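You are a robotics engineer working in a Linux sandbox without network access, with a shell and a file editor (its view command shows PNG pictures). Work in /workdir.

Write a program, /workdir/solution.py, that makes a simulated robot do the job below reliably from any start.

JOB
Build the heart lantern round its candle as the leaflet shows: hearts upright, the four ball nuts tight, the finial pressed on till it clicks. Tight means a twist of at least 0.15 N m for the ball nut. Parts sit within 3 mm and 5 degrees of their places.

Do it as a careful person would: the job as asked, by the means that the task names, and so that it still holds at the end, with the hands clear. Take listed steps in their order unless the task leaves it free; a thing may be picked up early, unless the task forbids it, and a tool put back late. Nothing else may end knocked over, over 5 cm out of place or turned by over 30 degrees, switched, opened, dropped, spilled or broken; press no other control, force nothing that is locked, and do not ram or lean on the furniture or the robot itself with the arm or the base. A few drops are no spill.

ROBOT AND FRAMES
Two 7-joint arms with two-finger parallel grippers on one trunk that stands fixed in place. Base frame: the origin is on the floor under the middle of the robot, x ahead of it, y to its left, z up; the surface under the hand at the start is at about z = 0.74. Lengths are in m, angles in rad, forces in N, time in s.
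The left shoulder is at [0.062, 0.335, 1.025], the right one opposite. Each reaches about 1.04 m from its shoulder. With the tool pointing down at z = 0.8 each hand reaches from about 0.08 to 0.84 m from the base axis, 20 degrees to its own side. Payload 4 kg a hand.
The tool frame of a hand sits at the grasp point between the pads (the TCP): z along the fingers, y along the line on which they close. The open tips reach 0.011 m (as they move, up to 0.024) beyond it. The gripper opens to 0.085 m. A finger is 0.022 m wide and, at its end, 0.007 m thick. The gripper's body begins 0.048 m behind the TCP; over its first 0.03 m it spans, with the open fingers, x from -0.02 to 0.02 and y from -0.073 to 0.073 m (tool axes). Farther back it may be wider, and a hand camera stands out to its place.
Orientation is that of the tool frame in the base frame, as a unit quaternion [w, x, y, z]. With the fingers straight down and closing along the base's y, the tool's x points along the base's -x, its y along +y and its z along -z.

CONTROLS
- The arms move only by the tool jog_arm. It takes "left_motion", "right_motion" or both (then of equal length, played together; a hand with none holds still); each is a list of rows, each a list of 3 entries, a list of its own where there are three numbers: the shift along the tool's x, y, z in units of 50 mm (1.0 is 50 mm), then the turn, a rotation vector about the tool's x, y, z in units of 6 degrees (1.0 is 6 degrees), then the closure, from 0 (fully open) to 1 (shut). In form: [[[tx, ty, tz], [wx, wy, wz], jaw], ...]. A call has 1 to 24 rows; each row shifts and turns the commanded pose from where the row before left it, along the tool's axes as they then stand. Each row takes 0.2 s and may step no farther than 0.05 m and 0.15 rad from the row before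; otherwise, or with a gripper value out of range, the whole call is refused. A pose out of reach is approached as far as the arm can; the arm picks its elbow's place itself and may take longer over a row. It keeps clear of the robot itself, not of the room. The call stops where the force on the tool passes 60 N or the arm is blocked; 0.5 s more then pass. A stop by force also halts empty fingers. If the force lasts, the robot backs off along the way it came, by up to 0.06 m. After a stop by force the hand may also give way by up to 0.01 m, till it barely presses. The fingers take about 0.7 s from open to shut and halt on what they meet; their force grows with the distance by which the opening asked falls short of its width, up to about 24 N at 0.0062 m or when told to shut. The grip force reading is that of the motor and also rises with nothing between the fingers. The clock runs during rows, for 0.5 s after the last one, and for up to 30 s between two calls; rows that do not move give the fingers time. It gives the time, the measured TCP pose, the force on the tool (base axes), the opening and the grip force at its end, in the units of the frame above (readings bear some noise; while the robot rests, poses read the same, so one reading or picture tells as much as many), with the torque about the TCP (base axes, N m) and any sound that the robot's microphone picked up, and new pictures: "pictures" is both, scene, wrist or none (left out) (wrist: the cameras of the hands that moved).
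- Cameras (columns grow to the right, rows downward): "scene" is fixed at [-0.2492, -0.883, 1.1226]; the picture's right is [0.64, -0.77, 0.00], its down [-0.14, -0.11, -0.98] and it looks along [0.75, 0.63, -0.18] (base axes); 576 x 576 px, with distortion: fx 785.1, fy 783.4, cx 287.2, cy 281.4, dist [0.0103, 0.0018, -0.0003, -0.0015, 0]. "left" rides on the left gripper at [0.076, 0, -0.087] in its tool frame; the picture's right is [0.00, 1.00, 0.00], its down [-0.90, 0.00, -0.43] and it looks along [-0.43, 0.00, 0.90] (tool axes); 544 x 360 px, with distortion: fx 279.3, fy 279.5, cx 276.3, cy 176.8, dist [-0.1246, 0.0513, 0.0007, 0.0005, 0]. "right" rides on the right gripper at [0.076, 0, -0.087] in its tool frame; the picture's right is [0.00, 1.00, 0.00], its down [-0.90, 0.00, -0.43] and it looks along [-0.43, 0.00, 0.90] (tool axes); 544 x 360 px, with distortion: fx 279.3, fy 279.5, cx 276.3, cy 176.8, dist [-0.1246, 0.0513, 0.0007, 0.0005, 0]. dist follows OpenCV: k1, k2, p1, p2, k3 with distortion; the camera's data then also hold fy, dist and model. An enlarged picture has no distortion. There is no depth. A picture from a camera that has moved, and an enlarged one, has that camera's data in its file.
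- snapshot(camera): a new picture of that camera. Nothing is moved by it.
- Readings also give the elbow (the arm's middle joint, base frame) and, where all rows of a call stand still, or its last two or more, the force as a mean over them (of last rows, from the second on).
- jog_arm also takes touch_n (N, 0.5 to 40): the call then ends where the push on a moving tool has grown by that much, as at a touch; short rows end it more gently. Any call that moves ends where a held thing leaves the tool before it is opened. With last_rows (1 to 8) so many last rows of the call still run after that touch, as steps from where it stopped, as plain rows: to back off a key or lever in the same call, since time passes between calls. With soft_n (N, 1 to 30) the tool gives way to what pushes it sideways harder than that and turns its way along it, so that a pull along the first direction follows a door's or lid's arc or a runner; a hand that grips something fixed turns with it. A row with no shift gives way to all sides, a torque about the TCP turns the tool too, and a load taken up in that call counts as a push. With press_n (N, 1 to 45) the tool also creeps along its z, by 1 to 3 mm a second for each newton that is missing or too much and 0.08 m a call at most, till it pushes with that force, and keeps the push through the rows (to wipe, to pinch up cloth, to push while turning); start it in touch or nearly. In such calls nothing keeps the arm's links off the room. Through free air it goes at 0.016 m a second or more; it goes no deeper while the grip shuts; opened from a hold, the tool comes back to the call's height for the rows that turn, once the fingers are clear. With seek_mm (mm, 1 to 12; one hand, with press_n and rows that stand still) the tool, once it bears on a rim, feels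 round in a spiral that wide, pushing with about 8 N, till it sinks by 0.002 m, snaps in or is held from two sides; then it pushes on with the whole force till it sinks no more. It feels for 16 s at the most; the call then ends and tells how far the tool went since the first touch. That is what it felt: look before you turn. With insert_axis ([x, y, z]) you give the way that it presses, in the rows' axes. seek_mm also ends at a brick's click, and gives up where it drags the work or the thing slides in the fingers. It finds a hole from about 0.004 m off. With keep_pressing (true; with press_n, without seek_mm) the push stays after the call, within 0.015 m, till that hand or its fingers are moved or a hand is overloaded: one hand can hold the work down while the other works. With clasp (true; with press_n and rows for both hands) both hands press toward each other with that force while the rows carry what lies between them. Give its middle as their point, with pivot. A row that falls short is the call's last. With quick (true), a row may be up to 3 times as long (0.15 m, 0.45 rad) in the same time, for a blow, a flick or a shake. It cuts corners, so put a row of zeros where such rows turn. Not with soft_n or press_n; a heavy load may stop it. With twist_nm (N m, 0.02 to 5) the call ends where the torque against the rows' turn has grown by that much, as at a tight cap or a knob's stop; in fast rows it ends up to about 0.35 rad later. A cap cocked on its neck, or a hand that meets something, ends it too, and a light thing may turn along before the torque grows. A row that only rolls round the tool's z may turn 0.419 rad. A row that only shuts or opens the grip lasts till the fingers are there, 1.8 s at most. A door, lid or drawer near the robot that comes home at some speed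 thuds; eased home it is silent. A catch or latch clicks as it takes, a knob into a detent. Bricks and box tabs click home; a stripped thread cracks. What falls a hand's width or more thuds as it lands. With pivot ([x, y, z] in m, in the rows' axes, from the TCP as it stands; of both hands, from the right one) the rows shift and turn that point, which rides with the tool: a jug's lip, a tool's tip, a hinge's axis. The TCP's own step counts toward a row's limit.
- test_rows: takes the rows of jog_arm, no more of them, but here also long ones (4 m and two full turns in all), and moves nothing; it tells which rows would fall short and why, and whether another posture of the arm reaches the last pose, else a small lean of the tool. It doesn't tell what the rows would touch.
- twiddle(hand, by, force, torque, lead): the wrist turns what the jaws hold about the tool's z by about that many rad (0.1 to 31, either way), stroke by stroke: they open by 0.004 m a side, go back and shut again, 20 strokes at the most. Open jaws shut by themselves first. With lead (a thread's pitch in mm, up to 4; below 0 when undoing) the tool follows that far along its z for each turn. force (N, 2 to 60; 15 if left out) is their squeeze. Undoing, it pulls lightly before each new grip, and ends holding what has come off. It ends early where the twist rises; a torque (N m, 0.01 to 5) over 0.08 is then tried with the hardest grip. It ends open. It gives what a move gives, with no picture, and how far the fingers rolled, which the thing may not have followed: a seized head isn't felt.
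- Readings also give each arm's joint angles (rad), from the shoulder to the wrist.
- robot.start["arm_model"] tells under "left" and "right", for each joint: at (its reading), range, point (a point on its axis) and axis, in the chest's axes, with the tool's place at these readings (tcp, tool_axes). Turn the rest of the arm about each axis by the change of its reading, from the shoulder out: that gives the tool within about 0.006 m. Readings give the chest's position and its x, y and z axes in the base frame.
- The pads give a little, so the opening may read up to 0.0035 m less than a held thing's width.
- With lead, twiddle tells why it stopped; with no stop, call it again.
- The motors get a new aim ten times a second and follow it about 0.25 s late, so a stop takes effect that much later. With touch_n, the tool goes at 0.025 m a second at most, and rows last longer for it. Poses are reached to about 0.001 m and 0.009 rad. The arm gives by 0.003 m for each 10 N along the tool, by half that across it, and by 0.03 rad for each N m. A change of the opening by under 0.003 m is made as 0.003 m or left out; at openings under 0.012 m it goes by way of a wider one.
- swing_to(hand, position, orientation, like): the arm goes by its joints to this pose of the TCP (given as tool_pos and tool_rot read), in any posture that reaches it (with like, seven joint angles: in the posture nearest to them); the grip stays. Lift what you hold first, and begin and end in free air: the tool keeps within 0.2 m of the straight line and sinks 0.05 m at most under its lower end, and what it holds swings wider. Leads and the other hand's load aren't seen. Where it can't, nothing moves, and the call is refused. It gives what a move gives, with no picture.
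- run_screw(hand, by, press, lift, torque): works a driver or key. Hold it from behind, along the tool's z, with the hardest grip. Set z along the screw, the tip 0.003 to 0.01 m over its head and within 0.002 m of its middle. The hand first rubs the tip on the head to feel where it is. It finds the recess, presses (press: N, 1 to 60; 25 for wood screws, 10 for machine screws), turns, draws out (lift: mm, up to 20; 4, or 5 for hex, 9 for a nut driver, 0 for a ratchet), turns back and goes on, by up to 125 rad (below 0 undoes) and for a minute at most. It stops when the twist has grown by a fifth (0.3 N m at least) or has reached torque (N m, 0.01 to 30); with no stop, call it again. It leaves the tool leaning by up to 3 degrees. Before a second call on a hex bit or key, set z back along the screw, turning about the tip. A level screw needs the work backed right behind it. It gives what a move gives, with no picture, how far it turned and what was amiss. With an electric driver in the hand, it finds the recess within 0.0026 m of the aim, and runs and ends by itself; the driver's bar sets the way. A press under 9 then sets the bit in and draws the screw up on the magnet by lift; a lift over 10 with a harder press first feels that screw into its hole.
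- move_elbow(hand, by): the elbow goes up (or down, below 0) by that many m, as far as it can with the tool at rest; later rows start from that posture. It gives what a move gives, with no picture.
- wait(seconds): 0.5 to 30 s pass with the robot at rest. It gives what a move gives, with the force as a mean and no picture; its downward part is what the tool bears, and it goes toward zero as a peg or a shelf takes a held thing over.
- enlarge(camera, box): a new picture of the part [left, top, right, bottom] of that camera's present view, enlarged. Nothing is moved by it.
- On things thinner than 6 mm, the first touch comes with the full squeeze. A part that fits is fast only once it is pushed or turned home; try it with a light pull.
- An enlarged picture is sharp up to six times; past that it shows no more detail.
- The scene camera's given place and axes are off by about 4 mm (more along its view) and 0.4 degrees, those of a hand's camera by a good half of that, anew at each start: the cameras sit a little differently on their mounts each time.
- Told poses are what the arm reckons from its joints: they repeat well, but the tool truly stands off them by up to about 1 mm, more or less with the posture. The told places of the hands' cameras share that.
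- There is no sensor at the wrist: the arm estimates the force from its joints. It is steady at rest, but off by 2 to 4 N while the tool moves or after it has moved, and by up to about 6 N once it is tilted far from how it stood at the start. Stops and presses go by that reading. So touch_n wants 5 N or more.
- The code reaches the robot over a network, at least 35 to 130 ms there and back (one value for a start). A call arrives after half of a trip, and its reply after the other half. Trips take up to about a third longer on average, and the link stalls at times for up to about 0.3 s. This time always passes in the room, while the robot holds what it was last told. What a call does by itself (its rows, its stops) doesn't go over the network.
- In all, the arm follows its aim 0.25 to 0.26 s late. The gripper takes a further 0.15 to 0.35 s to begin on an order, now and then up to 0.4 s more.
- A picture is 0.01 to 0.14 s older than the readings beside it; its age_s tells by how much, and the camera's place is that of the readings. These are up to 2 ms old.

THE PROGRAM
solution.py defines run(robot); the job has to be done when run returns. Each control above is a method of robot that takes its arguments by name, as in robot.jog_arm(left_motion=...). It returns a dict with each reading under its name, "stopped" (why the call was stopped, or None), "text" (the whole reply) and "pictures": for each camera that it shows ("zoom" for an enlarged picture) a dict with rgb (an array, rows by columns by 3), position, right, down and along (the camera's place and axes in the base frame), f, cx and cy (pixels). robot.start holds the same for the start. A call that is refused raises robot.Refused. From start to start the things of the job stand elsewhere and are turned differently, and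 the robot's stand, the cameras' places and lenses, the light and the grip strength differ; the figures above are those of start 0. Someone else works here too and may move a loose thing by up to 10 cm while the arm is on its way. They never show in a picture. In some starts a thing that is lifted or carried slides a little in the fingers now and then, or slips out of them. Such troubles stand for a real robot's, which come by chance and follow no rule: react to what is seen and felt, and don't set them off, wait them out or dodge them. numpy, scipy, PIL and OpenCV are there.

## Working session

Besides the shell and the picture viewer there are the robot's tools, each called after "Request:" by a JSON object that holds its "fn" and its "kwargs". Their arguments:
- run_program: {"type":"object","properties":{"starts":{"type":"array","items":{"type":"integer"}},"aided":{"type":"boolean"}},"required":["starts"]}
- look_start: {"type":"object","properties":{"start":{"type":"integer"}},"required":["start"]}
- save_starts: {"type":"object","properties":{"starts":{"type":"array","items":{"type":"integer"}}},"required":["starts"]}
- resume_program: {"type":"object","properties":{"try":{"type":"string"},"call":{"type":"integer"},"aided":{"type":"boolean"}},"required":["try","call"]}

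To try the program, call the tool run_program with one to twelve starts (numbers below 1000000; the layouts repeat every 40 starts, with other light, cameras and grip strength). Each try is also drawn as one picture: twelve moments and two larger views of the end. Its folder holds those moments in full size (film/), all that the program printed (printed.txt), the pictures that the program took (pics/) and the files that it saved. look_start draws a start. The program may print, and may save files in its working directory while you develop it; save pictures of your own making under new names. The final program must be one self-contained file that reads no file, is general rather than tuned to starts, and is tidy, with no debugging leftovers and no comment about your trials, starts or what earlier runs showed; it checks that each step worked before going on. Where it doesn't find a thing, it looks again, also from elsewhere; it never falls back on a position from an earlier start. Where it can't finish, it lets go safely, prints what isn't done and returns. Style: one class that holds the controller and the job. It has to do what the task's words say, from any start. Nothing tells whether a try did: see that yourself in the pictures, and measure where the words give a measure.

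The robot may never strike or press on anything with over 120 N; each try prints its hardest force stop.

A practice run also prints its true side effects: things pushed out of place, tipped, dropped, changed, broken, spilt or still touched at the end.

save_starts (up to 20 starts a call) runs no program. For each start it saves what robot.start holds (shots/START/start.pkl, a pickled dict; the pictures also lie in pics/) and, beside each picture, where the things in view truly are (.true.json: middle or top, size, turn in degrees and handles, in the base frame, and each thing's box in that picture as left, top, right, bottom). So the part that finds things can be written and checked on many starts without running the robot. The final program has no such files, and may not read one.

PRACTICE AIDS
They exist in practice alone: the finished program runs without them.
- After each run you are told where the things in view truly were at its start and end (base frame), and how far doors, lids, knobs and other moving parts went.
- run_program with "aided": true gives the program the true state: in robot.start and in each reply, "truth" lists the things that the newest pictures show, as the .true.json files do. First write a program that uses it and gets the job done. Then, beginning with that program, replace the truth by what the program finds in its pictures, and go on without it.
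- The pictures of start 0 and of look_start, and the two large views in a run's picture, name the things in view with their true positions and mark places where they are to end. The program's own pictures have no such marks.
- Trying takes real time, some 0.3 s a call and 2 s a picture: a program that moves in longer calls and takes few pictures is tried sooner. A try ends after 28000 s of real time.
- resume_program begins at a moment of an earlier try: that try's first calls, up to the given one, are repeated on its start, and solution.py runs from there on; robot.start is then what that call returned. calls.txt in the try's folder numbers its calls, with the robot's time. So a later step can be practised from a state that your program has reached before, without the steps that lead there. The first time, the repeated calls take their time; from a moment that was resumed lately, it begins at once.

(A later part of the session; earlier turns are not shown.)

```bash
cd /workdir && cat src/60_handle.py src/70_job.py
```

```text
    # ------------------------------------------------------------ taking and putting

    def holds(self, thing):
        """The tool poses, in the thing's frame, with which it may be taken."""
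        level = frame(rotation=thing.pose[:3, :3].T)
        if thing.kind == "base":
            return [frame(yaw=side) @ downward([0, 0.0486, 0.028], yaw) for side in QUARTERS for yaw in (0, np.pi)]
        if thing.kind in ("post", "candle") and fallen(thing.kind, thing.pose):
            return [frame(yaw=roll * DEG) @ backed(across(thing.kind, shift * LYING[thing.kind][1] * MM, yaw, lean * DEG),
                                                   abs(roll) * 0.35 * MM)
                    for shift in (0, 0.35, -0.35) for yaw in QUARTERS[1::2] for lean in (0, -12, 12, -24, -36)
                    for roll in (0, -14, 14)]
        if thing.kind in PANELS:
            return [frame(0.015 * UP, turn([lean * DEG, 0, 0])) @ downward(height * UP, yaw)
                    for height in (0.1, 0.107) for yaw in (0, np.pi) for lean in sorted(range(-8, 9), key=abs)]
        if thing.kind == "nut":
            height = 0.009 if tilt_of(thing.pose) < 10 * DEG else 0.011
            return [level @ pinch(height, 0.024, yaw, lean * DEG) for yaw in ALL_ROUND for lean in range(0, -31, -6)]
        if thing.kind == "finial":
            return [frame(middle * UP) @ level @ pinch(0.007, width, yaw_of(thing.pose) + yaw + flip, lean * DEG)
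                    for middle, width, yaw in ((0, 0.035, np.pi / 2), (-0.0156, 0.047, 0))
                    for flip in (0, np.pi) for lean in range(30, -31, -6)]
        height, yaws, leans = {"cup": (0.037, ALL_ROUND, (0, -6, -12)), "candle": (0.066, ALL_ROUND, (0, -6, -12, -18)),
                               "post": (0.14, QUARTERS, (0, -3, -6, -9)), "roof": (0.038, QUARTERS, (0,))}[thing.kind]
        return [downward([0, 0, height], yaw, lean * DEG) for yaw in yaws for lean in leans]

    def cramp(self, thing, pose, hold):
        """How short of room the open hand is on its way to a hold on a thing at this pose."""
        body, tool = self.body(opening(thing.kind, hold)), pose @ hold
        room = self.clearance([backed(tool, way) for way in (0.008, 0.03, 0.06)], body, [thing], 0.008)
        touching = room < MM or self.clearance([raised(tool, MM)], body, [thing], 0.003) < 0.002
        return np.inf if touching else 60 * (0.008 - room)

    def effort(self, hand, thing, pose, holds):
        """How awkward the easiest of these holds is, on a thing at this pose."""
        least = np.inf
        for strain, k in sorted((self.strain(hand, pose @ hold), k) for k, hold in enumerate(holds)
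                                if self.reaches(hand, pose @ hold) and self.reaches(hand, raised(pose @ hold, 0.05))):
            if strain < least:
                least = min(least, strain + self.cramp(thing, pose, holds[k]))
        return least

    def plan(self, hand, thing, goals, holds=None):
        """The best way to take a thing so that it can be put at one of the goals: (merit, hold, goal)."""
        best = (-np.inf, None, None)
        for hold in holds or self.holds(thing):
            pose, grip = thing.pose @ hold, settled(thing.kind, hold)
            if not (self.reaches(hand, pose) and self.reaches(hand, self.lifted(thing, pose))):
                continue
            merit = -self.strain(hand, pose) - 2 * (np.pi - tilt_of(pose)) - 30 * girth(thing.kind, hold)
            if merit < best[0]:
                continue
            merit -= self.cramp(thing, thing.pose, hold)
            for strain, k in sorted((self.strain(hand, goal @ grip), k) for k, goal in enumerate(goals)
                                    if self.reaches(hand, raised(goal @ grip, 0.02))):
                if merit - strain > best[0] and (total := merit - strain - self.cramp(thing, goals[k], grip)) > best[0]:
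                    best = (total, hold, goals[k])
        return best

    @staticmethod
    def lifted(thing, pose):
        """The tool pose at which a thing is free of what it stood in."""
        if thing.kind in PANELS:
            return backed(pose, 0.03)
        return raised(pose, 0.016 if thing.kind == "post" else 0.012)

    def settle(self, hand, pose):
        if gap(self.aim[hand], pose)[0] < 0.006 and gap(self.aim[hand], pose)[1] < 5 * DEG:
            self.move(hand, pose, rest=1)
        else:
            self.travel(hand, pose)

    def feel(self, hand, goal, force=8.0):
        """Moves straight toward the goal till something is touched; gives the distance left."""
        self.move(hand, goal, step=0.005, touch_n=force)
        return np.linalg.norm(self.tool(hand)[:3, 3] - goal[:3, 3])

    def grasp(self, hand, thing, goals, holds=None):
        """Finds the thing, comes down on it and shuts the fingers; gives the goal that suits the grip."""
        holds = holds or self.holds(thing)
        for _ in range(4):
            _, hold, goal = self.plan(hand, thing, goals, holds)
            if hold is None:
                raise Trouble(f"there is no room or reach to take the {thing.kind}")
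            width, spread, before = girth(thing.kind, hold), opening(thing.kind, hold), thing.pose
            over = -apply(inverse(hold), skin(thing.kind))[:, 2].min()
            self.jaw[hand] = 1 - spread / OPENING
            aside = frame([0, 0.03 * (thing.kind in PANELS), 0])
            self.settle(hand, backed(thing.pose @ hold, max(over + 0.035, 0.06)) @ aside)
            self.spot(hand, thing)
            if apart(before, thing.pose) > 0.005:
                continue
            pose = thing.pose @ hold
            self.follow(hand, [self.leaned(hand, backed(pose, max(over + way, 0.025))) for way in (0.034, 0.028)])
            if self.feel(hand, pose) < 0.003 and abs(self.set_jaw(hand, 0) - width + 0.0015) < 0.003:
                thing.grip = inverse(settled(thing.kind, inverse(thing.pose) @ self.tool(hand)))
                self.held[hand] = thing
                return goal
            self.release(hand, spread)
            holds = [other for other in holds if gap(other, hold)[1] > 20 * DEG] or holds
        raise Trouble(f"the {thing.kind} couldn't be taken")

    def release(self, hand, spread=None):
        """Opens the fingers and draws the hand back."""
        self.set_jaw(hand, spread or opening(self.held[hand].kind, inverse(self.held[hand].grip)))
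        self.held[hand] = None
        self.follow(hand, [self.leaned(hand, backed(self.aim[hand], way)) for way in np.linspace(0.01, 0.05, 4)])

    def take(self, hand, thing, goals, holds=None):
        """Grasps a thing and draws it from where it stands; gives the goal that suits the grip."""
        self.use(hand)
        goal = self.grasp(hand, thing, goals, holds)
        thing.on = None
        self.move(hand, self.lifted(thing, self.aim[hand]), step=0.006)
        return goal

    def carry(self, hand, pose):
        """Brings the held thing to a pose."""
        self.settle(hand, pose @ inverse(self.held[hand].grip))

    def sight(self, hand, slides=None):
        """How the held thing lies in the fingers, in which it may have slid or swung: (grip, share seen)."""
        thing, cell = self.held[hand], 0.6 * MM
        outlines = PANEL_ENDS[np.sign(thing.grip[0, 0])] if thing.kind in PANELS else OUTLINES[thing.kind]
        cloud = np.vstack([cloud for clouds, _, _ in outlines for cloud in clouds])
        view, covers = self.look_at(hand, apply(self.tool(hand) @ thing.grip, cloud), 0.012), self.obstacles()
        swing, shift, sink = slides or SLIDES.get(thing.kind, (9, 2.4, 20))
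        swings = span(swing * DEG, 1.2 * DEG)
        poses = [view.tool @ frame(rotation=turn([0, angle, 0])) @ thing.grip for angle in swings]
        aside, down = lattice(span(shift * MM, cell), np.arange(-5, sink * MM / cell) * cell).T
        shifts = np.outer(aside, view.tool[:3, 0]) - np.outer(down, UP)
        scores = (self.match([view], outlines, poses, shifts, cell, covers)
                  - np.outer(abs(swings), 0.7 + 300 * abs(down) * (sink < 30))
                  - 25 * abs(aside) / shift - 50 * abs(down) / sink)
        k, j = np.unravel_index(scores.argmax(), scores.shape)
        play = (shift, 0.7, 2, *np.multiply((0.7, 2, 0.7), swing > 0))
        still, slid = (self.fit([view], outlines, start, play, view.tool, 0.002, covers)
                       for start in (view.tool @ thing.grip, frame(shifts[j]) @ poses[k]))
        pose, share = still if still[1] > slid[1] - 0.03 else slid
        return inverse(view.tool) @ pose, share

    def inspect(self, hand, slides=None):
        """Notes how the held thing lies in the fingers; gives its pose."""
        thing = self.held[hand]
        grip, share = self.sight(hand, slides)
        if share < (0.7 if thing.kind in PANELS else 0.4):
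            raise Trouble(f"the {thing.kind} isn't seen in the fingers")
        thing.grip = grip
        return self.seen[hand] @ grip

    def set_down(self, hand, goal):
        """Stands the held thing on a surface."""
        thing = self.held[hand]
        self.carry(hand, raised(goal, 0.02))
        self.feel(hand, raised(goal, -0.006) @ inverse(thing.grip), 5)
        thing.pose = goal
        self.release(hand)

    def line_up(self, hand, goal, height):
        """Turns the held thing, so high over the goal, as the goal asks; gives the aim that brings it there."""
        thing = self.held[hand]
        for _ in range(3):
            pose = self.inspect(hand)
            if gap(pose, goal)[1] < 0.7 * DEG:
                break
            self.move(hand, raised(goal, height) @ inverse(thing.grip), step=0.005, rest=1)
        lever = pose[:3, 3] - (pose @ inverse(thing.grip))[:3, 3]
        return frame(goal[:3, 3] - lever, self.aim[hand][:3, :3])

    def steer(self, hand, goal, home, heights, tolerance):
        """Lowers the held thing through these heights till a picture has it right over the goal;
        gives the aim that takes it from there to the goal."""
        for _ in range(4):
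            self.follow(hand, [raised(home, height) for height in heights], rest=1)
            miss = apply(inverse(goal), (self.look(hand).tool @ self.held[hand].grip)[:3, 3])
            home = raised(self.aim[hand], -miss[2])
            if (abs(miss[:2]) < tolerance).all():
                break
            home = frame(goal[:3, :2] @ -miss[:2] * 0.7) @ home
        return home

    def insert(self, hand, seat, depth, force):
        """Pushes the held thing into its seat (a pose in the base's frame), which is so deep."""
        thing, base = self.held[hand], self.one("base")
        for _ in range(4):
            self.carry(hand, raised(base.pose @ seat, depth + 0.012))
            if thing.kind != "roof":
                self.spot(hand, self.landmark())
            home = self.line_up(hand, base.pose @ seat, depth + 0.012)
            self.move(hand, raised(home, depth + 0.004), step=0.005)
            self.feel(hand, raised(home, -0.006), force)
            if self.tool(hand)[2, 3] < home[2, 3] + 0.003:
                self.build_in(thing, seat)
                return
            self.move(hand, raised(home, depth + 0.012), step=0.006)
        raise Trouble(f"the {thing.kind} didn't go into its seat")

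    def seated(self, kind, corner):
        """The post or nut at a corner of the lantern."""
        return min((thing for thing in self.all(kind) if thing.built),
                   key=lambda thing: np.linalg.norm(thing.seat[:2, 3] / MM - CORNERS[corner]))

    def build_in(self, thing, seat):
        """Notes that a thing is part of the lantern, and by which step."""
        thing.on, thing.seat, thing.built = self.one("base"), seat, self.step
        thing.pose = thing.on.pose @ seat

    # ------------------------------------------------------------ making room

    def choose_site(self):
        """A place between the racks where both hands reach over the whole lantern."""
        racks = [(rack.pose, SOLIDS[rack.kind][0]) for rack in self.all("post rack", "panel rack")]

        def merit(site):
            rim = apply(site, filling(SOLIDS["base"][0]))
            room = min(distance(rim, *rack).min() for rack in racks)
            reach = min(self.slack(hand, downward(apply(site, [0.055, y, 0.29])))
                        for hand, y in (("left", -0.055), ("right", 0.055)))
            return 4 * min(room, 0.02) + min(reach, 0.02) - 0.05 * apart(site, self.one("base").pose)

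        return max((frame([x, y, TABLE]) for x in max(self.front + 0.08, 0.49) + np.arange(8) * 0.01
                    for y in np.arange(-12, 13) * 0.01), key=merit)

    def drag_path(self):
        """Poses of the base from where it is to the site."""
        start = self.one("base").pose
        return [frame(start[:3, 3] + part * (self.site - start)[:3, 3], yaw=(1 - part) * yaw_of(start))
                for part in np.linspace(0, 1, 12)]

    def crowding(self, points):
        """How far points lie inside the room that the base needs on its way and at the site."""
        solid = SOLIDS["base"][0]
        points = np.array(points) * [1, 1, 0] + (TABLE + 0.009) * UP
        way = np.min([distance(points, pose, solid) for pose in self.drag_path()], 0)
        return np.maximum(0.05 - way, 0.075 - distance(points, self.site, solid))

    def free_places(self, thing, hand):
        """Level places on a hand's side of the table, those with the most room round them first."""
        ys = np.arange(0.1, min(self.wall - 0.125, 0.44), 0.01) if hand == "left" else np.arange(-0.5, 0.1, 0.01)
        places = lattice(np.arange(self.front + 0.06, 0.72, 0.01), ys, [0])
        places[:, 2] = self.surface(places)
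        level = np.all([self.surface(places + offset) == places[:, 2] for offset in disc(45, count=12)], 0)
        places = places[level & (self.crowding(places) < -0.02) & (places[:, 2] < TABLE + 0.02)]
        for place in self.shunned:
            places = places[np.linalg.norm(places - place, axis=1) > 0.055]
        racks = self.all("post rack", "panel rack")
        room = np.min([distance(places + 0.01 * UP, other.pose, solid) for other in self.things
                       if not any(other is one for one in (thing, *racks)) for solid in SOLIDS[other.kind]], 0)
        merit = (np.minimum(room, 0.06) + 0.2 * np.minimum(room, 0.15) + places[:, 2]
                 - 0.08 * np.linalg.norm(abs(places[:, :2]) - [0.54, 0.27], axis=1) - np.maximum(places[:, 0] - 0.65, 0))
        places = places[np.argsort(-merit)]
        while len(places):
            yield frame(places[0])
            places = places[np.linalg.norm(places - places[0], axis=1) > 0.055]

    def shift(self, thing, goals):
        """Moves a thing to one of the goals with the hand that suits it, or at least to their place, however turned."""
        middle = apply(goals[0], skin(thing.kind)).mean(0)
        turned = [frame(middle, yaw=yaw) @ frame(-middle) @ goals[0] for yaw in ALL_ROUND]
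        for poses in (goals, [pose for pose in turned if self.roomy(thing, pose)]):
            merit, hand = max((self.plan(hand, thing, poses)[0] + 0.5 * (hand == "left"), hand)
                              for hand in HANDS if not self.held[hand])
            if merit > -np.inf:
                break
        self.set_down(hand, self.take(hand, thing, poses))

    def roomy(self, thing, pose):
        return self.clearance([raised(pose, 0.012)], skin(thing.kind), [thing]) > 0.006

    def put_aside(self, thing):
        stance = STANCES.get(thing.kind, frame())
        self.shift(thing, self.spreads(thing, stance, self.holds(thing)))

    def spreads(self, thing, stance, *choices, hand="left"):
        """Poses in this stance, on free ground, at which the hand has easy reach and room for a hold of each choice."""
        best = (np.inf, None)
        for _, place in zip(range(10), self.free_places(thing, hand)):
            poses = [place @ frame(yaw=yaw) @ stance for yaw in ALL_ROUND]
            costs = np.array([max(self.effort(hand, thing, pose, holds) for holds in choices)
                              if self.roomy(thing, pose) else np.inf for pose in poses])
            if costs.min() < best[0] - 0.03:
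                best = (costs.min(), [pose for pose, cost in zip(poses, costs) if cost < costs.min() + 0.05])
            if best[0] < 0.08:
                break
        if best[1] is None:
            raise Stuck(f"there is no room to put down the {thing.kind}")
        return best[1]

    def stage(self, thing, stance, holds):
        """Lays a thing so that the left hand can take it easily with one of the holds."""
        for _ in range(3):
            effort = self.effort("left", thing, thing.pose, holds)
            poses = effort > 0.15 and self.spreads(thing, stance, holds)
            if not poses or effort < self.effort("left", thing, poses[0], holds) + 0.15:
                return
            self.shift(thing, poses)

    def turn_over(self, thing, stance, new_stance, holds):
        """Takes a thing with the hand leaning one way, and sets it down with the hand leaning the other way."""
        self.stage(thing, stance, holds)
        self.set_down("left", self.take("left", thing, self.spreads(thing, new_stance, holds), holds))

    # ------------------------------------------------------------ the steps

    def place_base(self):
        """Slides the base to the site, with one finger in its recess."""
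        base = self.one("base")
        self.site = self.choose_site()
        for thing in self.all("candle") + self.all("cup", "finial", "nut"):
            if self.crowding([thing.pose[:3, 3]])[0] > 0:
                self.put_aside(thing)
        hand = max(HANDS, key=lambda hand: self.plan(hand, base, [self.site])[0])
        self.use(hand)
        self.grasp(hand, base, [self.site])
        self.follow(hand, [pose @ inverse(base.grip) for pose in self.drag_path()])
        pose = self.aim[hand] @ base.grip
        base.pose = frame([*pose[:2, 3], TABLE], yaw=yaw_of(pose))
        self.release(hand)
        self.spot(hand, base)
        if apart(base.pose, self.site) > 0.01 or abs(yaw_of(base.pose)) > 6 * DEG:
            raise Trouble("the base didn't slide to its site")
        base.built = self.step

    def fit_part(self, hand, thing, seats, depth, force):
        base = self.one("base")
        if fallen(thing.kind, thing.pose):
            self.turn_over(thing, lying(thing.kind), frame(), [across(thing.kind, 0.012, -np.pi / 2, -48 * DEG)])
            place = thing.pose[:3, 3]
            self.recover(thing)
            if fallen(thing.kind, thing.pose):
                self.shunned.append(place)
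                raise Trouble(f"the {thing.kind} fell over again")
        if self.held[hand] is not thing:
            thing.seat = inverse(base.pose) @ self.take(hand, thing, [base.pose @ seat for seat in seats])
        self.insert(hand, thing.seat, depth, force)
        self.release(hand)

    def fit_cup(self):
        self.fit_part("left", self.one("cup"), [frame([0, 0, 0.005], yaw=yaw) for yaw in ALL_ROUND[::2]], 0.013, 10)

    def fit_candle(self):
        self.fit_part("left", self.one("candle"), [frame([0, 0, 0.009], yaw=yaw) for yaw in ALL_ROUND[::2]], 0.025, 10)

    def fit_post(self, corner):
        post = next(post for post in self.all("post") if not post.built)
        seat = frame([*np.array(CORNERS[corner]) * MM, 0.006], yaw=QUARTERS[corner])
        self.fit_part("left", post, [seat], 0.012, 15)

    def find_grooves(self, hand, side, seat):
        """Where a panel has to go, from close pictures of the two posts, taken with the panel a little aside."""
        base = self.one("base")
        goal = base.pose @ seat
        aside = 0.035 * np.sign(goal[:3, 1] @ (self.shoulder[hand] - goal[:3, 3]))
        self.carry(hand, goal @ frame([0, aside, 0.182], yaw=2 * DEG))
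        self.spot(hand, base)
        ends = []
        for corner, groove in ((side, [0.0065, 0, 0]), ((side + 1) % 4, [0, 0.0065, 0])):
            post = self.seated("post", corner)
            self.spot(hand, post, 0.005)
            ends.append(apply(post.pose, groove))
        way, yaw = ends[1] - ends[0], yaw_of(goal)
        return frame([*np.mean(ends, 0)[:2], goal[2, 3]], yaw=yaw + wrap(np.arctan2(way[1], way[0]) - yaw, np.pi))

    def enter_grooves(self, hand, goal):
        """Brings the panel's foot between the studs and a little way into the grooves; gives the aim that
        takes it home, or None if it caught on a post."""
        panel = self.held[hand]
        self.move(hand, raised(goal, 0.182) @ inverse(panel.grip), step=0.01, rest=1)
        home = self.steer(hand, goal, self.line_up(hand, goal, 0.182), (0.16, 0.15, 0.143, 0.139, 0.136),
                          (0.001, 0.0005))
        short = self.feel(hand, raised(home, 0.122), 6)
        grip, share = self.sight(hand)
        if short < 0.0025 and abs((grip - panel.grip)[0, 3]) < 0.006 and share > 0.55:
            return home
        self.move(hand, raised(home, 0.182), step=0.008)
        return None

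    def fit_panel(self, colour, side):
        base, panel = self.one("base"), next(panel for panel in self.all(colour + " panel") if not panel.built)
        seat = frame(yaw=QUARTERS[side]) @ frame([0, -0.055, 0.018])
        seats = [seat, seat @ frame(yaw=np.pi)] if colour == "red" else [seat]
        if not any(thing is panel for thing in self.held.values()):
            if fallen(panel.kind, panel.pose):
                self.lift_by_rim(panel)
            else:
                self.take("right", panel, [base.pose @ seat for seat in seats])
        hand = "left" if self.held["left"] is panel else "right"
        self.use(hand)
        while fallen(panel.kind, panel.pose):
            self.walk_round(hand)
        panel.seat = min(seats, key=lambda seat: self.strain(hand, base.pose @ seat @ inverse(panel.grip)))
        for _ in range(4):
            home = self.enter_grooves(hand, self.find_grooves(hand, side, panel.seat))
            if home is None:
                continue
            self.feel(hand, raised(home, -0.009), 10)
            if self.tool(hand)[2, 3] < home[2, 3] + 0.007:
                self.build_in(panel, panel.seat)
                self.release(hand)
                return
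            self.move(hand, raised(home, 0.182), step=0.008)
        raise Stuck(f"a {colour} panel didn't go into its grooves")

    def fit_roof(self):
        """The roof hides the lantern from the hand that holds it, so an empty hand looks first."""
        base, hand = self.one("base"), "left" if self.held["right"] else "right"
        self.use(hand)
        self.travel(hand, downward(apply(base.pose, [0.02, np.copysign(0.08, self.shoulder[hand][1]), 0.2]), np.pi))
        self.spot(hand, base)
        self.use("right")
        self.fit_part("right", self.one("roof"), [frame([0, 0, 0.148])], 0.015, 10)
```

```bash
cd /workdir && cat src/75_panel.py; cat dev.py x_c.py
```

```text
    # ------------------------------------------------------------ a fallen panel

    def rim_plan(self, panel):
        """The best way to take a fallen panel by its rim: (hand, hold), or None if no part of it stands free."""
        options, body = [], self.body(RIM_OPENING)
        for (x, z), swing in product(RIM, ALL_ROUND - np.pi):
            if abs(x + 32 * np.sin(swing)) < 50.5 and abs(z - 64 + 32 * np.cos(swing)) < 64:
                continue
            for flip, lean, hand in product((0, np.pi), (0, 15 * DEG, 30 * DEG), HANDS):
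                hold = rim_hold(x, z, swing, flip, np.copysign(lean, -panel.pose[2, 1]))
                pose = panel.pose @ hold
                if pose[2, 2] < -0.2 and all(self.reaches(hand, near) for near in (
                        pose, backed(pose, 0.05), raised(pose, 0.09))):
                    options.append((self.strain(hand, pose) + 0.3 * lean + 0.1 * abs(swing) + 0.2 * (hand == "right"),
                                    hand, hold))
        best = (np.inf, None)
        for cost, hand, hold in sorted(options, key=lambda option: option[0]):
            if cost < best[0]:
                room = self.clearance([backed(panel.pose @ hold, way) for way in (0, 0.025, 0.05)], body, [panel], 0.01)
                if room > 0.004 and cost + 50 * (0.01 - room) < best[0]:
                    best = (cost + 50 * (0.01 - room), (hand, hold))
        return best[1]

    def way_to_edge(self, panel):
        """Poses in which a fallen panel slides round all that stands about, till it juts over the table's front edge.
        It turns away from tall things, where the open hand has room."""
        cell, middle, flat = 0.01, middle_of(panel.kind, panel.pose)[:3, 3], abs(panel.pose[2, 1]) > 0.995
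        xs, ys = self.front + 0.016 + np.arange(-9, 55) * cell, middle[1] + span(0.55, cell)
        yaws = span(110 * DEG * flat, 10 * DEG)
        points, taken = lattice(xs, ys, TABLE + np.array([0.012, 0.034, 0.06])), 0
        for without, weight in (([panel], 0.3), ([panel, *self.all("nut", "finial")], 5)):
            room = np.min([distance(points, *obstacle) for obstacle in self.obstacles(without)[1:]], 0)
            room = room.reshape(len(xs), -1, 3)
            taken += weight * ((room < 0.002) + 0.05 * np.clip(1 - room / 0.02, 0, 1)).sum(-1)
        face, toll = (apply(panel.pose, skin(panel.kind)) - middle) / cell, []
        for yaw in yaws:
            shape = np.zeros((19, 19))
            cv2.fillConvexPoly(shape, cv2.convexHull(np.int32(np.rint(apply(frame(yaw=yaw), face)[:, 1::-1] + 9))), 1)
            toll.append(np.maximum(cv2.filter2D(taken, -1, shape)[9:], 0) + 0.01)
        toll, moves = np.array(toll), lattice(*[(-1, 0, 1)] * 3)
        turning = 4 + 1.2 * np.maximum(10 - distance_transform_edt(room[..., 2] > 0.002)[9:], 0)
        lengths = np.hypot(moves[:, 1], moves[:, 2]).reshape(3, 3, 3)
        cost = np.full(toll.shape, 1e9)
        cost[:, 0, abs(ys) < 0.3] = toll[:, 0, abs(ys) < 0.3]
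        for _ in range(90):
            slid, turned = (grey_erosion(cost, structure=-part, mode="nearest") for part in (lengths[:1], lengths))
            cost = np.minimum(cost, np.minimum(slid, turned + turning) + toll)
        cost, way = np.pad(cost, 1, constant_values=np.inf), []
        a, x, y = len(yaws) // 2, abs(xs[9:] - middle[0]).argmin(), len(ys) // 2
        for _ in range(12 if flat else 6):
            onward = (cost[a:a + 3, x:x + 3, y:y + 3] + lengths).ravel() + turning[x, y] * abs(moves[:, 0])
            a, x, y = moves[onward.argmin()] + (a, x, y)
            way.append(frame([xs[x + 9], ys[y], middle[2]], yaw=yaws[a]) @ frame(-middle) @ panel.pose)
        return way

    def press_plan(self, hand, panel, changes, width):
        """Where fingers so wide apart best press on a fallen panel, and through how many of the changes
        of its pose the hand then has room."""
        face, body, options = middle_of(panel.kind, panel.pose), self.body(width), []
        places = lattice([0], [0], (-0.051, 0.051)) if width else lattice(span(0.025, 0.025), [0], span(0.025, 0.025))
        for point, yaw in product(apply(face, places), QUARTERS[1::2] if width else ALL_ROUND[::2]):
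            pose = downward(point + tip_reach(width) * UP, yaw_of(face) + yaw)
            poses = [self.leaned(hand, raised(pose, 0.04))] + [
                self.leaned(hand, raised(change @ pose, 0.012)) for change in [np.eye(4), *changes]]
            rooms = np.array([self.clearance([pose], body, [panel], 0.012) for pose in poses])
            count = int(np.cumprod(rooms > 0.005).sum())
            strain = max(self.strain(hand, pose) for pose in (poses[1], poses[count - 1]))
            options.append((0.1 * count + 40 * rooms[:count].min(initial=0.012) * (count > 2) - 9 * (count < 3) - strain
                            - 5 * (apart(pose, face) + pose[2, 3]) + 3 * pose[0, 3], pose, count - 2))
        return max(options, key=lambda option: option[0])[1:]

    def drag(self, panel):
        """Presses on a fallen panel and slides it some way toward the table's front edge: with shut fingers
        on its middle or, if it has to turn, with open fingers on two of its corners."""
        way = self.way_to_edge(panel)
        for thing in self.all("nut", "finial"):
            if min(distance(apply(thing.pose, skin(thing.kind)), pose, *PANEL).min() for pose in way) < 0.01:
                self.put_aside(thing)
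        changes = [pose @ inverse(panel.pose) for pose in way]
        straight = int(np.cumprod([abs(yaw_of(change)) < DEG for change in changes]).sum())
        hand = self.free_hand(middle_of(panel.kind, panel.pose)[:2, 3])
        width, force = OPENING, 14
        pose, count = self.press_plan(hand, panel, changes, width)
        if count <= straight:
            width, force = 0, 8
            pose, count = self.press_plan(hand, panel, changes[:straight or 3], width)
        if count < 1:
            raise Stuck("there is no room to slide a fallen panel")
        self.jaw[hand] = 1 - width / OPENING
        self.travel(hand, raised(pose, 0.04))
        self.feel(hand, self.leaned(hand, raised(pose, -0.02)), 6)
        self.follow(hand, [self.aim[hand]], rest=3, press_n=force)
        path = [self.aim[hand]] + [self.leaned(hand, change @ self.aim[hand]) for change in changes[:count]]
        self.follow(hand, [blend(a, b, part) for a, b in zip(path, path[1:]) for part in (0.5, 1)], press_n=force)
        self.move(hand, raised(self.aim[hand], 0.04))
        panel.pose = way[count - 1]
        self.recover(panel)
        if apart(*(middle_of(panel.kind, pose) for pose in (panel.pose, way[count - 1]))) > 0.02:
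            self.recover(self.landmark())

    def lift_by_rim(self, panel):
        """Slides a fallen panel till part of its rim stands free, and lifts it by that."""
        for _ in range(12):
            if plan := self.rim_plan(panel):
                break
            self.drag(panel)
        else:
            raise Stuck("a fallen panel couldn't be got at")
        hand, hold = plan
        pose = panel.pose @ hold
        self.use(hand)
        self.jaw[hand] = 1 - RIM_OPENING / OPENING
        self.travel(hand, backed(pose, 0.05))
        if self.feel(hand, pose) > 0.005:
            self.move(hand, backed(pose, 0.05))
            panel.lost = True
            raise Trouble("the fingers didn't get round a fallen panel")
        self.set_jaw(hand, 0)
        panel.grip, self.held[hand] = inverse(settled(panel.kind, hold)), panel
        self.move(hand, raised(pose, 0.09), step=0.006)

    def walk_round(self, hand):
        """Stands the held panel on an edge; the fingers open a little and slide on round its rim, toward its top."""
        panel = self.held[hand]
        hold = inverse(panel.grip)
        swing, flip = np.arctan2(-hold[0, 2], -hold[2, 2]), np.pi * (hold[1, 1] < 0)
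        side, quarter = np.sign(swing), int(np.ceil(abs(swing) / (90 * DEG) - 0.56))
        x, z, swing, height = ((0, 91, 0, 64), (26, 104, 45, 50.5), (26, 24, 135, 64))[quarter]
        stance = frame(height * MM * UP, turn([0, -side * quarter * np.pi / 2, 0])) @ frame(-0.064 * UP)
        onward = rim_hold(side * x, z, side * swing * DEG, flip)
        goal = self.spreads(panel, stance, [hold], [onward], hand=hand)[0]
        self.carry(hand, raised(goal, 0.025))
        self.feel(hand, raised(goal, -0.015) @ hold, 5)
        self.set_jaw(hand, 0.016)
        self.move(hand, raised(goal @ hold, max((goal @ (onward - hold))[2, 3], 0)), step=0.006)
        self.move(hand, goal @ onward, step=0.008, rest=1)
        self.set_jaw(hand, 0)
        panel.grip = inverse(settled(panel.kind, inverse(goal) @ self.look(hand).tool))
        if quarter == 0:
            self.inspect(hand, (0.5, 15, 2))
        panel.pose = goal
        self.move(hand, raised(self.aim[hand], 0.03), step=0.01)
import pickle, time, os, sys, traceback
np.set_printoptions(suppress=True, linewidth=200)
def brief(T): return f"({T[0,3]*1e3:.1f},{T[1,3]*1e3:.1f},{T[2,3]*1e3:.1f}) y{np.degrees(yaw_of(T)):.1f} t{np.degrees(min(tilt_of(T),np.pi-tilt_of(T))):.1f}"
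class Dev(LanternBuilder):
    ncall=0; nfit=0; npic=0; verbose=True; draw=True; maxtr=8; maxt=2500
    def __init__(s,robot,resume=None):
        s.t0=time.time(); Dev.me=s
        if resume:
            s.__dict__.update(pickle.load(open('/workdir/runs/%s/ckpt_%s.pkl'%tuple(resume.split('/')),'rb'))); s.robot=robot
            robot.start['pictures']=s.pics0; s.t0=time.time(); s.npic=0; s.__dict__.setdefault('bias',{h:np.zeros(3) for h in HANDS})
            s.wall=s.fixtures[1][0][1,3]; s.__dict__.setdefault('seen',dict(s.aim)); s.__dict__.setdefault('shunned',[]); s.ntr=0
            for t in s.things:
                if not hasattr(t,'on'): t.on=s.one('base') if t.built else None
                if not hasattr(t,'lost'): t.lost=False; t.built|=t.kind=='base' and hasattr(s,'site')
        else:
            LanternBuilder.__init__(s,robot); s.pics0=robot.start['pictures']
            s.tag='%d'%(abs(hash(tuple(robot.start['right_tool_pos'])))%1000)
    def save(s,name,quiet=False):
        d={k:v for k,v in s.__dict__.items() if k!='robot'}
        pickle.dump(d,open(f'ckpt_{name}.pkl','wb')); line=f'== CKPT {name} call {s.ncall} t {s.reading["t"]} real {time.time()-s.t0:.0f}'
        s.log(line,not quiet)
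    def log(s,line,loud=True):
        open('log.txt','a').write(line+'\n')
        if loud: print(line)
    def call(s,control,**a):
        try: r=LanternBuilder.call(s,control,**a)
        except s.robot.Refused as e: s.log(f'  REFUSED {control} {str(e)[:200]}'); raise
        s.ncall+=1
        if control in('snapshot','enlarge'): s.npic+=1; return r
        h=a.get('hand') or ('left' if 'left_motion' in a else 'right')
        ex={k:v for k,v in r.items() if k not in('text','pictures','t','stopped','truth') and not k.startswith(('left_','right_','chest','stopped')) and 'joints allow' not in k and not k.startswith(('hardest press','stops so far'))}
        opt={k:(round(v,3) if isinstance(v,float) else v) for k,v in a.items() if not k.endswith('motion') and k not in('hand','insert_axis','pivot')}
        ex={k:v for k,v in ex.items() if not(control=='move_elbow' and 'out of reach' in k)}
        loud=s.verbose is True or ex or (r['stopped'] and 'as much as was asked' not in r['stopped']) or (s.verbose and 'touch_n' in a and s.held[h])
        if control=='twiddle' and not s.verbose: loud=False
        s.log(' '.join(map(str,[f"  #{s.ncall} t{r['t']:.0f} {h[0]} {'' if control=='jog_arm' else control}",brief(s.tool(h)),'F',r[h+'_contact_force'],'Mz',r[h+'_wrist_torque'][2],'w%.1f'%(r[h+'_grip_width']*1e3),'q%.1f,%.1f'%tuple(r[h+'_joint angles'][2::4]),opt or '',(r['stopped'] or '').replace('stopped in row','STOP').replace('the force on the tool changed by as much as was asked','touch').split('; the commanded')[0].replace(' (left hand)','').replace(' (right hand)','')[:200],ex or ''])),loud)
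        return r
    def view_of(s,hand,picture):
        v=LanternBuilder.view_of(s,hand,picture); v.n=s.ncall; v.npic=s.npic; return v
    def fit(s,views,outlines,pose,play,pivot=None,reach=0.004,covers=(),**k):
        out=LanternBuilder.fit(s,views,outlines,pose,play,pivot,reach,covers,**k); s.nfit+=1
        bare=[{k:x for k,x in vars(v).items() if k not in('rgb','layers')} for v in views]
        with open('fits.pkl','ab') as f: pickle.dump(dict(n=s.nfit,views=bare,outlines=outlines,pose=pose,play=play,pivot=pivot,reach=reach,covers=covers,out=out),f)
        who=sys._getframe(1).f_code.co_name.replace('<genexpr>','sight')
        d=inverse(frame(pose[:3,3]))@out[0]
        s.log(f'  fit{s.nfit} {who} #{s.ncall} {brief(out[0])} d {np.round(d[:3,3]*1e3,1)} q{out[1]:.2f}',s.verbose or out[1]<0.5)
        if s.draw:
            ims=[]
            for v in views[-2:]:
                im=cv2.resize(v.rgb[:,:,::-1].astype(np.uint8),None,fx=1.5,fy=1.5,interpolation=cv2.INTER_CUBIC)
                rows=s.edges(v,outlines,out[0],0.001,covers)
                for P,r in zip(s.project(v,apply(out[0],rows[:,:3])),rows):
                    ok=r[8]>5 and abs((P-r[5:7])@r[3:5])*r[7]<max(.0005,.8*r[7])
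                    cv2.circle(im,tuple(np.int32(((P+.5)*1.5-.5)*16)),12,(0,255,0) if ok else (255,0,255),-1,cv2.LINE_AA,4)
                ims.append(im[:536])
            cv2.imwrite(f'fit{s.nfit:03d}_{who}.jpg',np.hstack(ims),[1,88])
        return out
    def recover(s,thing):
        a=thing.pose; n=s.ncall; LanternBuilder.recover(s,thing); s.log(f'  RECOVERED {thing.kind} #{n}-{s.ncall} {brief(a)} -> {brief(thing.pose)}')
    def locate(s,views,kind,*a):
        out=LanternBuilder.locate(s,views,kind,*a); s.log(f'  locate {kind} {out[0]:.2f} {brief(out[1])}',s.verbose and len(views)>1); return out
    def regroup(s):
        s.ntr=getattr(s,'ntr',0)+1
        if s.ntr>s.maxtr or s.reading['t']>s.maxt: raise Stuck('dev cap')
        s.call('snapshot',camera='scene'); s.npic+=0; s.save(f'trouble{s.ntr}',quiet=True); LanternBuilder.regroup(s)
    goal=None
    def enter_grooves(s,hand,goal):
        s.goal=goal; s.log(f'  GROOVES {brief(goal)} vs base {np.round((inverse(s.one("base").pose@s.held[hand].seat)@goal)[:2,3]*1e3,2)} {np.degrees(yaw_of(inverse(s.one("base").pose@s.held[hand].seat)@goal)):.2f}',False)
        try: out=LanternBuilder.enter_grooves(s,hand,goal)
        finally: s.goal=None
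        if out is None: s.log(f'  CAUGHT #{s.ncall}'); s.scene(goal[:3,3]+.1*UP,.12)
        return out
    def look(s,hand):
        v=LanternBuilder.look(s,hand)
        if s.goal is not None:
            d=inverse(s.goal)@v.tool@s.held[hand].grip; s.log(f'  MISS {np.round(d[:3,3]*1e3,2)} rot {np.round(np.degrees(turn_of(d)),2)}',False)
        return v
    def sight(s,hand,slides=None):
        g=s.held[hand].grip; out=LanternBuilder.sight(s,hand,slides); d=gap(g,out[0])
        s.log(f'  SIGHT #{s.ncall} {s.held[hand].kind} {np.round((out[0]-g)[:3,3]*1e3,1)} {np.degrees(d[1]):.1f}deg q{out[1]:.2f}',d[0]>.005)
        return out
    def examine(s,nut):
        LanternBuilder.examine(s,nut); s.log(f'  EXAMINE #{s.ncall} {brief(nut.pose)} tilt {np.degrees(tilt_of(nut.pose)):.0f}',tilt_of(nut.pose)>.1)
    def scene(s,point,half):
        v=LanternBuilder.view_of(s,'left',s.pics0['scene']); u=s.project(v,np.array(point),v.told); r=half*v.focus[0]/apply(inverse(v.told),point)[2]
        return s.call('enlarge',camera='scene',box=[int(np.clip(x,0,576)) for x in(u[0]-r,u[1]-r,u[0]+r,u[1]+r)])
    def truth(s,name,r=None): return [t for t in (r or s.reading).get('truth',[]) if t['name'].endswith(name)]
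def _init(e,*a):
    Exception.__init__(e,*a); s=Dev.me; s.log(f'  TROUBLE #{s.ncall} {a[0]} | '+'>'.join([f.name for f in traceback.extract_stack()][:-1][-5:]))
Trouble.__init__=_init
NAMES=[x[0] for x in LanternBuilder.steps(SimpleNamespace(done=[],**dict.fromkeys('survey place_base fit_cup fit_candle fit_post fit_panel fit_roof fit_nut tighten fit_finial'.split())))]
def stretch(s,first,last):
    s.done=NAMES[:NAMES.index(first)]
    while last not in s.done:
        if s.attempt(s.advance):
            print('GAVE UP in',s.step); s.call('snapshot',camera='scene'); s.look('left'); s.look('right'); s.save('trouble'); return False
        s.save(s.step.replace(' ','_'),quiet=True)
    return True
def layout(s):
    p=np.r_[s.front,s.one('panel rack').pose[:2,3],s.one('post rack').pose[:2,3]]
    return int(np.argmin([np.linalg.norm(p-q) for q in np.load('/workdir/racks.npy')]))
def lay(s,hand,t,place,lean,height=0.004):
    """dev only: leans a thing over and lets it fall"""
    goal=s.take(hand,t,[place@frame(yaw=y) for y in ((0,np.pi) if t.kind in PANELS else QUARTERS)])
    s.carry(hand,raised(goal,.02)); s.move(hand,frame(goal[:3,3]+height*UP,turn(np.array(lean)*DEG)@goal[:3,:3])@inverse(t.grip),step=.01)
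    t.pose=s.aim[hand]@t.grip; s.release(hand,.05); t.lost=True; s.park(hand); s.call('snapshot',camera='scene')
def true(s,name):
    return [(np.round(np.array(t['centre'])*1e3,1).tolist(),t['yaw'],t.get('tilt')) for t in s.reading.get('truth',[]) if name in t['name']]
def mid(t): return brief(middle_of(t.kind,t.pose))
class Dropper(Dev):
    """dev only: lets a panel go on its way, to practise the recovery"""
    part=None
    def find_grooves(s,hand,side,seat):
        if s.part is not None:
            t=s.held[hand]; goal=s.one('base').pose@seat@frame([0,0,.182])@inverse(t.grip)
            over,across=s.route(hand,s.aim[hand],goal,s.body(.004,t)); n=max(1,round(s.part*len(across))); s.part=None
            s.move(hand,s.leaned(hand,over[0])); s.follow(hand,across[:n-1] or across[:1]); s.jaw[hand]=.6; s.follow(hand,across[n-1:n+1],rest=2)
            t.pose,t.lost,s.held[hand]=s.aim[hand]@t.grip,True,None; raise Trouble('dropped on purpose at '+brief(t.pose))
        return Dev.find_grooves(s,hand,side,seat)
def _recover(s,thing):
    a=thing.pose; n=s.ncall; LanternBuilder.recover(s,thing); f=(lambda p:brief(middle_of(thing.kind,p))) if thing.kind in LYING else brief
    s.log(f'  RECOVERED {thing.kind} #{n}-{s.ncall} {f(a)} -> {f(thing.pose)}')
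    if thing.kind in PANELS: s.scene(middle_of(thing.kind,thing.pose)[:3,3],.16); s.save(f'found{s.ncall}',quiet=True)
Dev.recover=_recover
def _rim(s,p):
    r=LanternBuilder.rim_plan(s,p)
    if r: T=p.pose@r[1]; s.log(f'  RIM #{s.ncall} {r[0]} tips {np.round(apply(r[1],.0244*UP)[::2]*1e3)} head {np.degrees(np.arctan2(T[1,2],T[0,2])):.0f} down {-np.degrees(np.arcsin(T[2,2])):.0f} lean {np.degrees(np.arcsin(abs(r[1][1,2]))):.0f}')
    return r
Dev.rim_plan=_rim
def _jaw(s,hand,w):
    out=LanternBuilder.set_jaw(s,hand,w)
    if sys._getframe(1).f_code.co_name in('lift_by_rim','walk_round'): s.scene(s.aim[hand][:3,3],.14); s.look(hand)
    return out
Dev.set_jaw=_jaw
def _walk(s,hand):
    p=s.held[hand]; s.scene(s.aim[hand][:3,3],.16); LanternBuilder.walk_round(s,hand); s.log(f'  STOOD #{s.ncall} {mid(p)} hold {np.round(inverse(p.grip)[:3,3]*1e3,1)}')
Dev.walk_round=_walk
def run(robot):
    s=Dev(robot); s.verbose=False; s.maxt=3500
    if stretch(s,'finding the parts','the finial'): print('DONE')
    s.attempt(s.withdraw); s.save('end')
```

```bash
cd /workdir && cat t40.py; python3 t40.py 2>&1 | head -120
```

```text
import re,sys,glob
for f in sorted(glob.glob('runs/037_start*/log.txt')):
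    L=open(f).read().split('\n'); print(f[9:17],end=' ')
    for i,l in enumerate(L):
        if 'CKPT nut' in l: print('|',end=' ')
        if 'find_stud' in l and 'fit' in l[:6]:
            sp=[x for x in L[i-3:i] if ' spot ' in x][-1]; nx=[x for x in L[i+1:i+14] if ' spot ' in x]
            if not nx: continue
            g=lambda x:[float(v) for v in re.search(r'\(([-\d.]+),([-\d.]+),[-\d.]+\) y([-\d.]+).*q([\d.]+)',x).groups()]
            a,b=g(sp),g(nx[0]); print('%.1f/%.1f/%.2f'%(((a[0]-b[0])**2+(a[1]-b[1])**2)**.5,b[2]-a[2],b[3]),end=' ')
    print()
start160 
start167 
start169 1.2/0.3/1.00 | 0.2/0.0/0.73 | 3.5/-0.1/1.00 3.2/0.1/1.00 3.3/0.0/0.96 3.4/0.0/0.93 0.8/-0.3/0.58 | 0.1/-0.2/0.85 | 
start170 0.3/0.3/0.99 | 0.2/-0.1/0.77 | 3.0/-0.5/1.00 3.5/0.1/0.93 3.4/0.1/0.85 5.2/-2.6/0.79 3.6/-0.1/0.90 1.8/0.1/0.94 3.6/-0.1/0.97 5.9/-3.0/0.55 
start172 0.2/0.0/0.98 | 0.0/0.1/0.76 | 3.5/-1.7/0.53 2.8/-1.8/0.53 2.8/-1.8/0.52 3.4/-1.8/0.50 3.2/-1.9/0.52 3.2/-2.0/0.52 3.2/-1.9/0.53 3.2/-1.9/0.52 3.4/-2.0/0.53 3.3/-1.9/0.52 2.7/-1.9/0.51 3.4/-2.0/0.54 2.9/-1.9/0.53 3.4/-2.0/0.55 3.4/-2.1/0.51 2.1/-0.5/0.52 | 0.5/-0.3/0.87 | 
start173 0.3/-0.2/0.98 | 0.8/-0.1/0.72 | 3.7/0.2/1.00 4.1/0.2/1.00 4.0/0.0/0.96 3.4/0.1/0.89 3.5/0.0/0.96 3.3/0.1/0.93 3.6/-1.4/0.85 3.0/0.0/0.88 2.9/-1.7/0.56 3.3/-1.7/0.55 2.7/-1.8/0.57 3.0/-1.8/0.57 
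start174 0.7/-0.3/0.98 | 0.7/-0.2/0.86 | 0.6/0.1/0.87 | 0.7/-1.1/0.64 0.4/-0.9/0.63 | 
start175 0.4/0.1/1.00 | 0.3/-0.2/0.78 | 2.4/0.2/0.85 3.3/0.2/0.83 3.8/-0.7/0.83 2.2/0.4/0.83 3.2/0.1/0.86 3.3/0.2/0.78 3.3/0.2/0.83 3.2/0.1/0.79 2.8/-1.5/0.51 2.7/-1.5/0.55 2.6/-1.6/0.51 2.7/-1.7/0.56 1.5/-0.4/0.59 1.2/-0.4/0.57 | 1.2/-0.2/0.45 
start176 0.2/0.0/1.00 | 0.2/-0.2/0.82 | 0.9/0.1/0.80 | 1.1/-1.7/0.55 0.8/-1.8/0.49 1.1/-1.6/0.56 1.3/-1.8/0.49 1.1/-1.6/0.55 1.0/-1.6/0.60 1.0/-1.7/0.52 1.2/-1.6/0.60 1.0/-1.7/0.52 1.1/-1.6/0.56 0.8/0.0/0.88 | 
start177 0.4/0.3/0.96 | 
start178 0.7/0.2/1.00 | 0.2/0.1/0.82 | 
start179 0.2/0.0/1.00 | 0.3/-0.3/0.66 | 4.2/-2.0/0.58 3.8/-1.7/0.56 3.5/-1.7/0.55 3.1/-1.7/0.52 3.8/0.0/1.00 3.7/-0.1/1.00 3.4/0.1/1.00 4.1/0.0/1.00 1.8/-0.3/0.58 | 0.9/-0.2/0.85 | 
```

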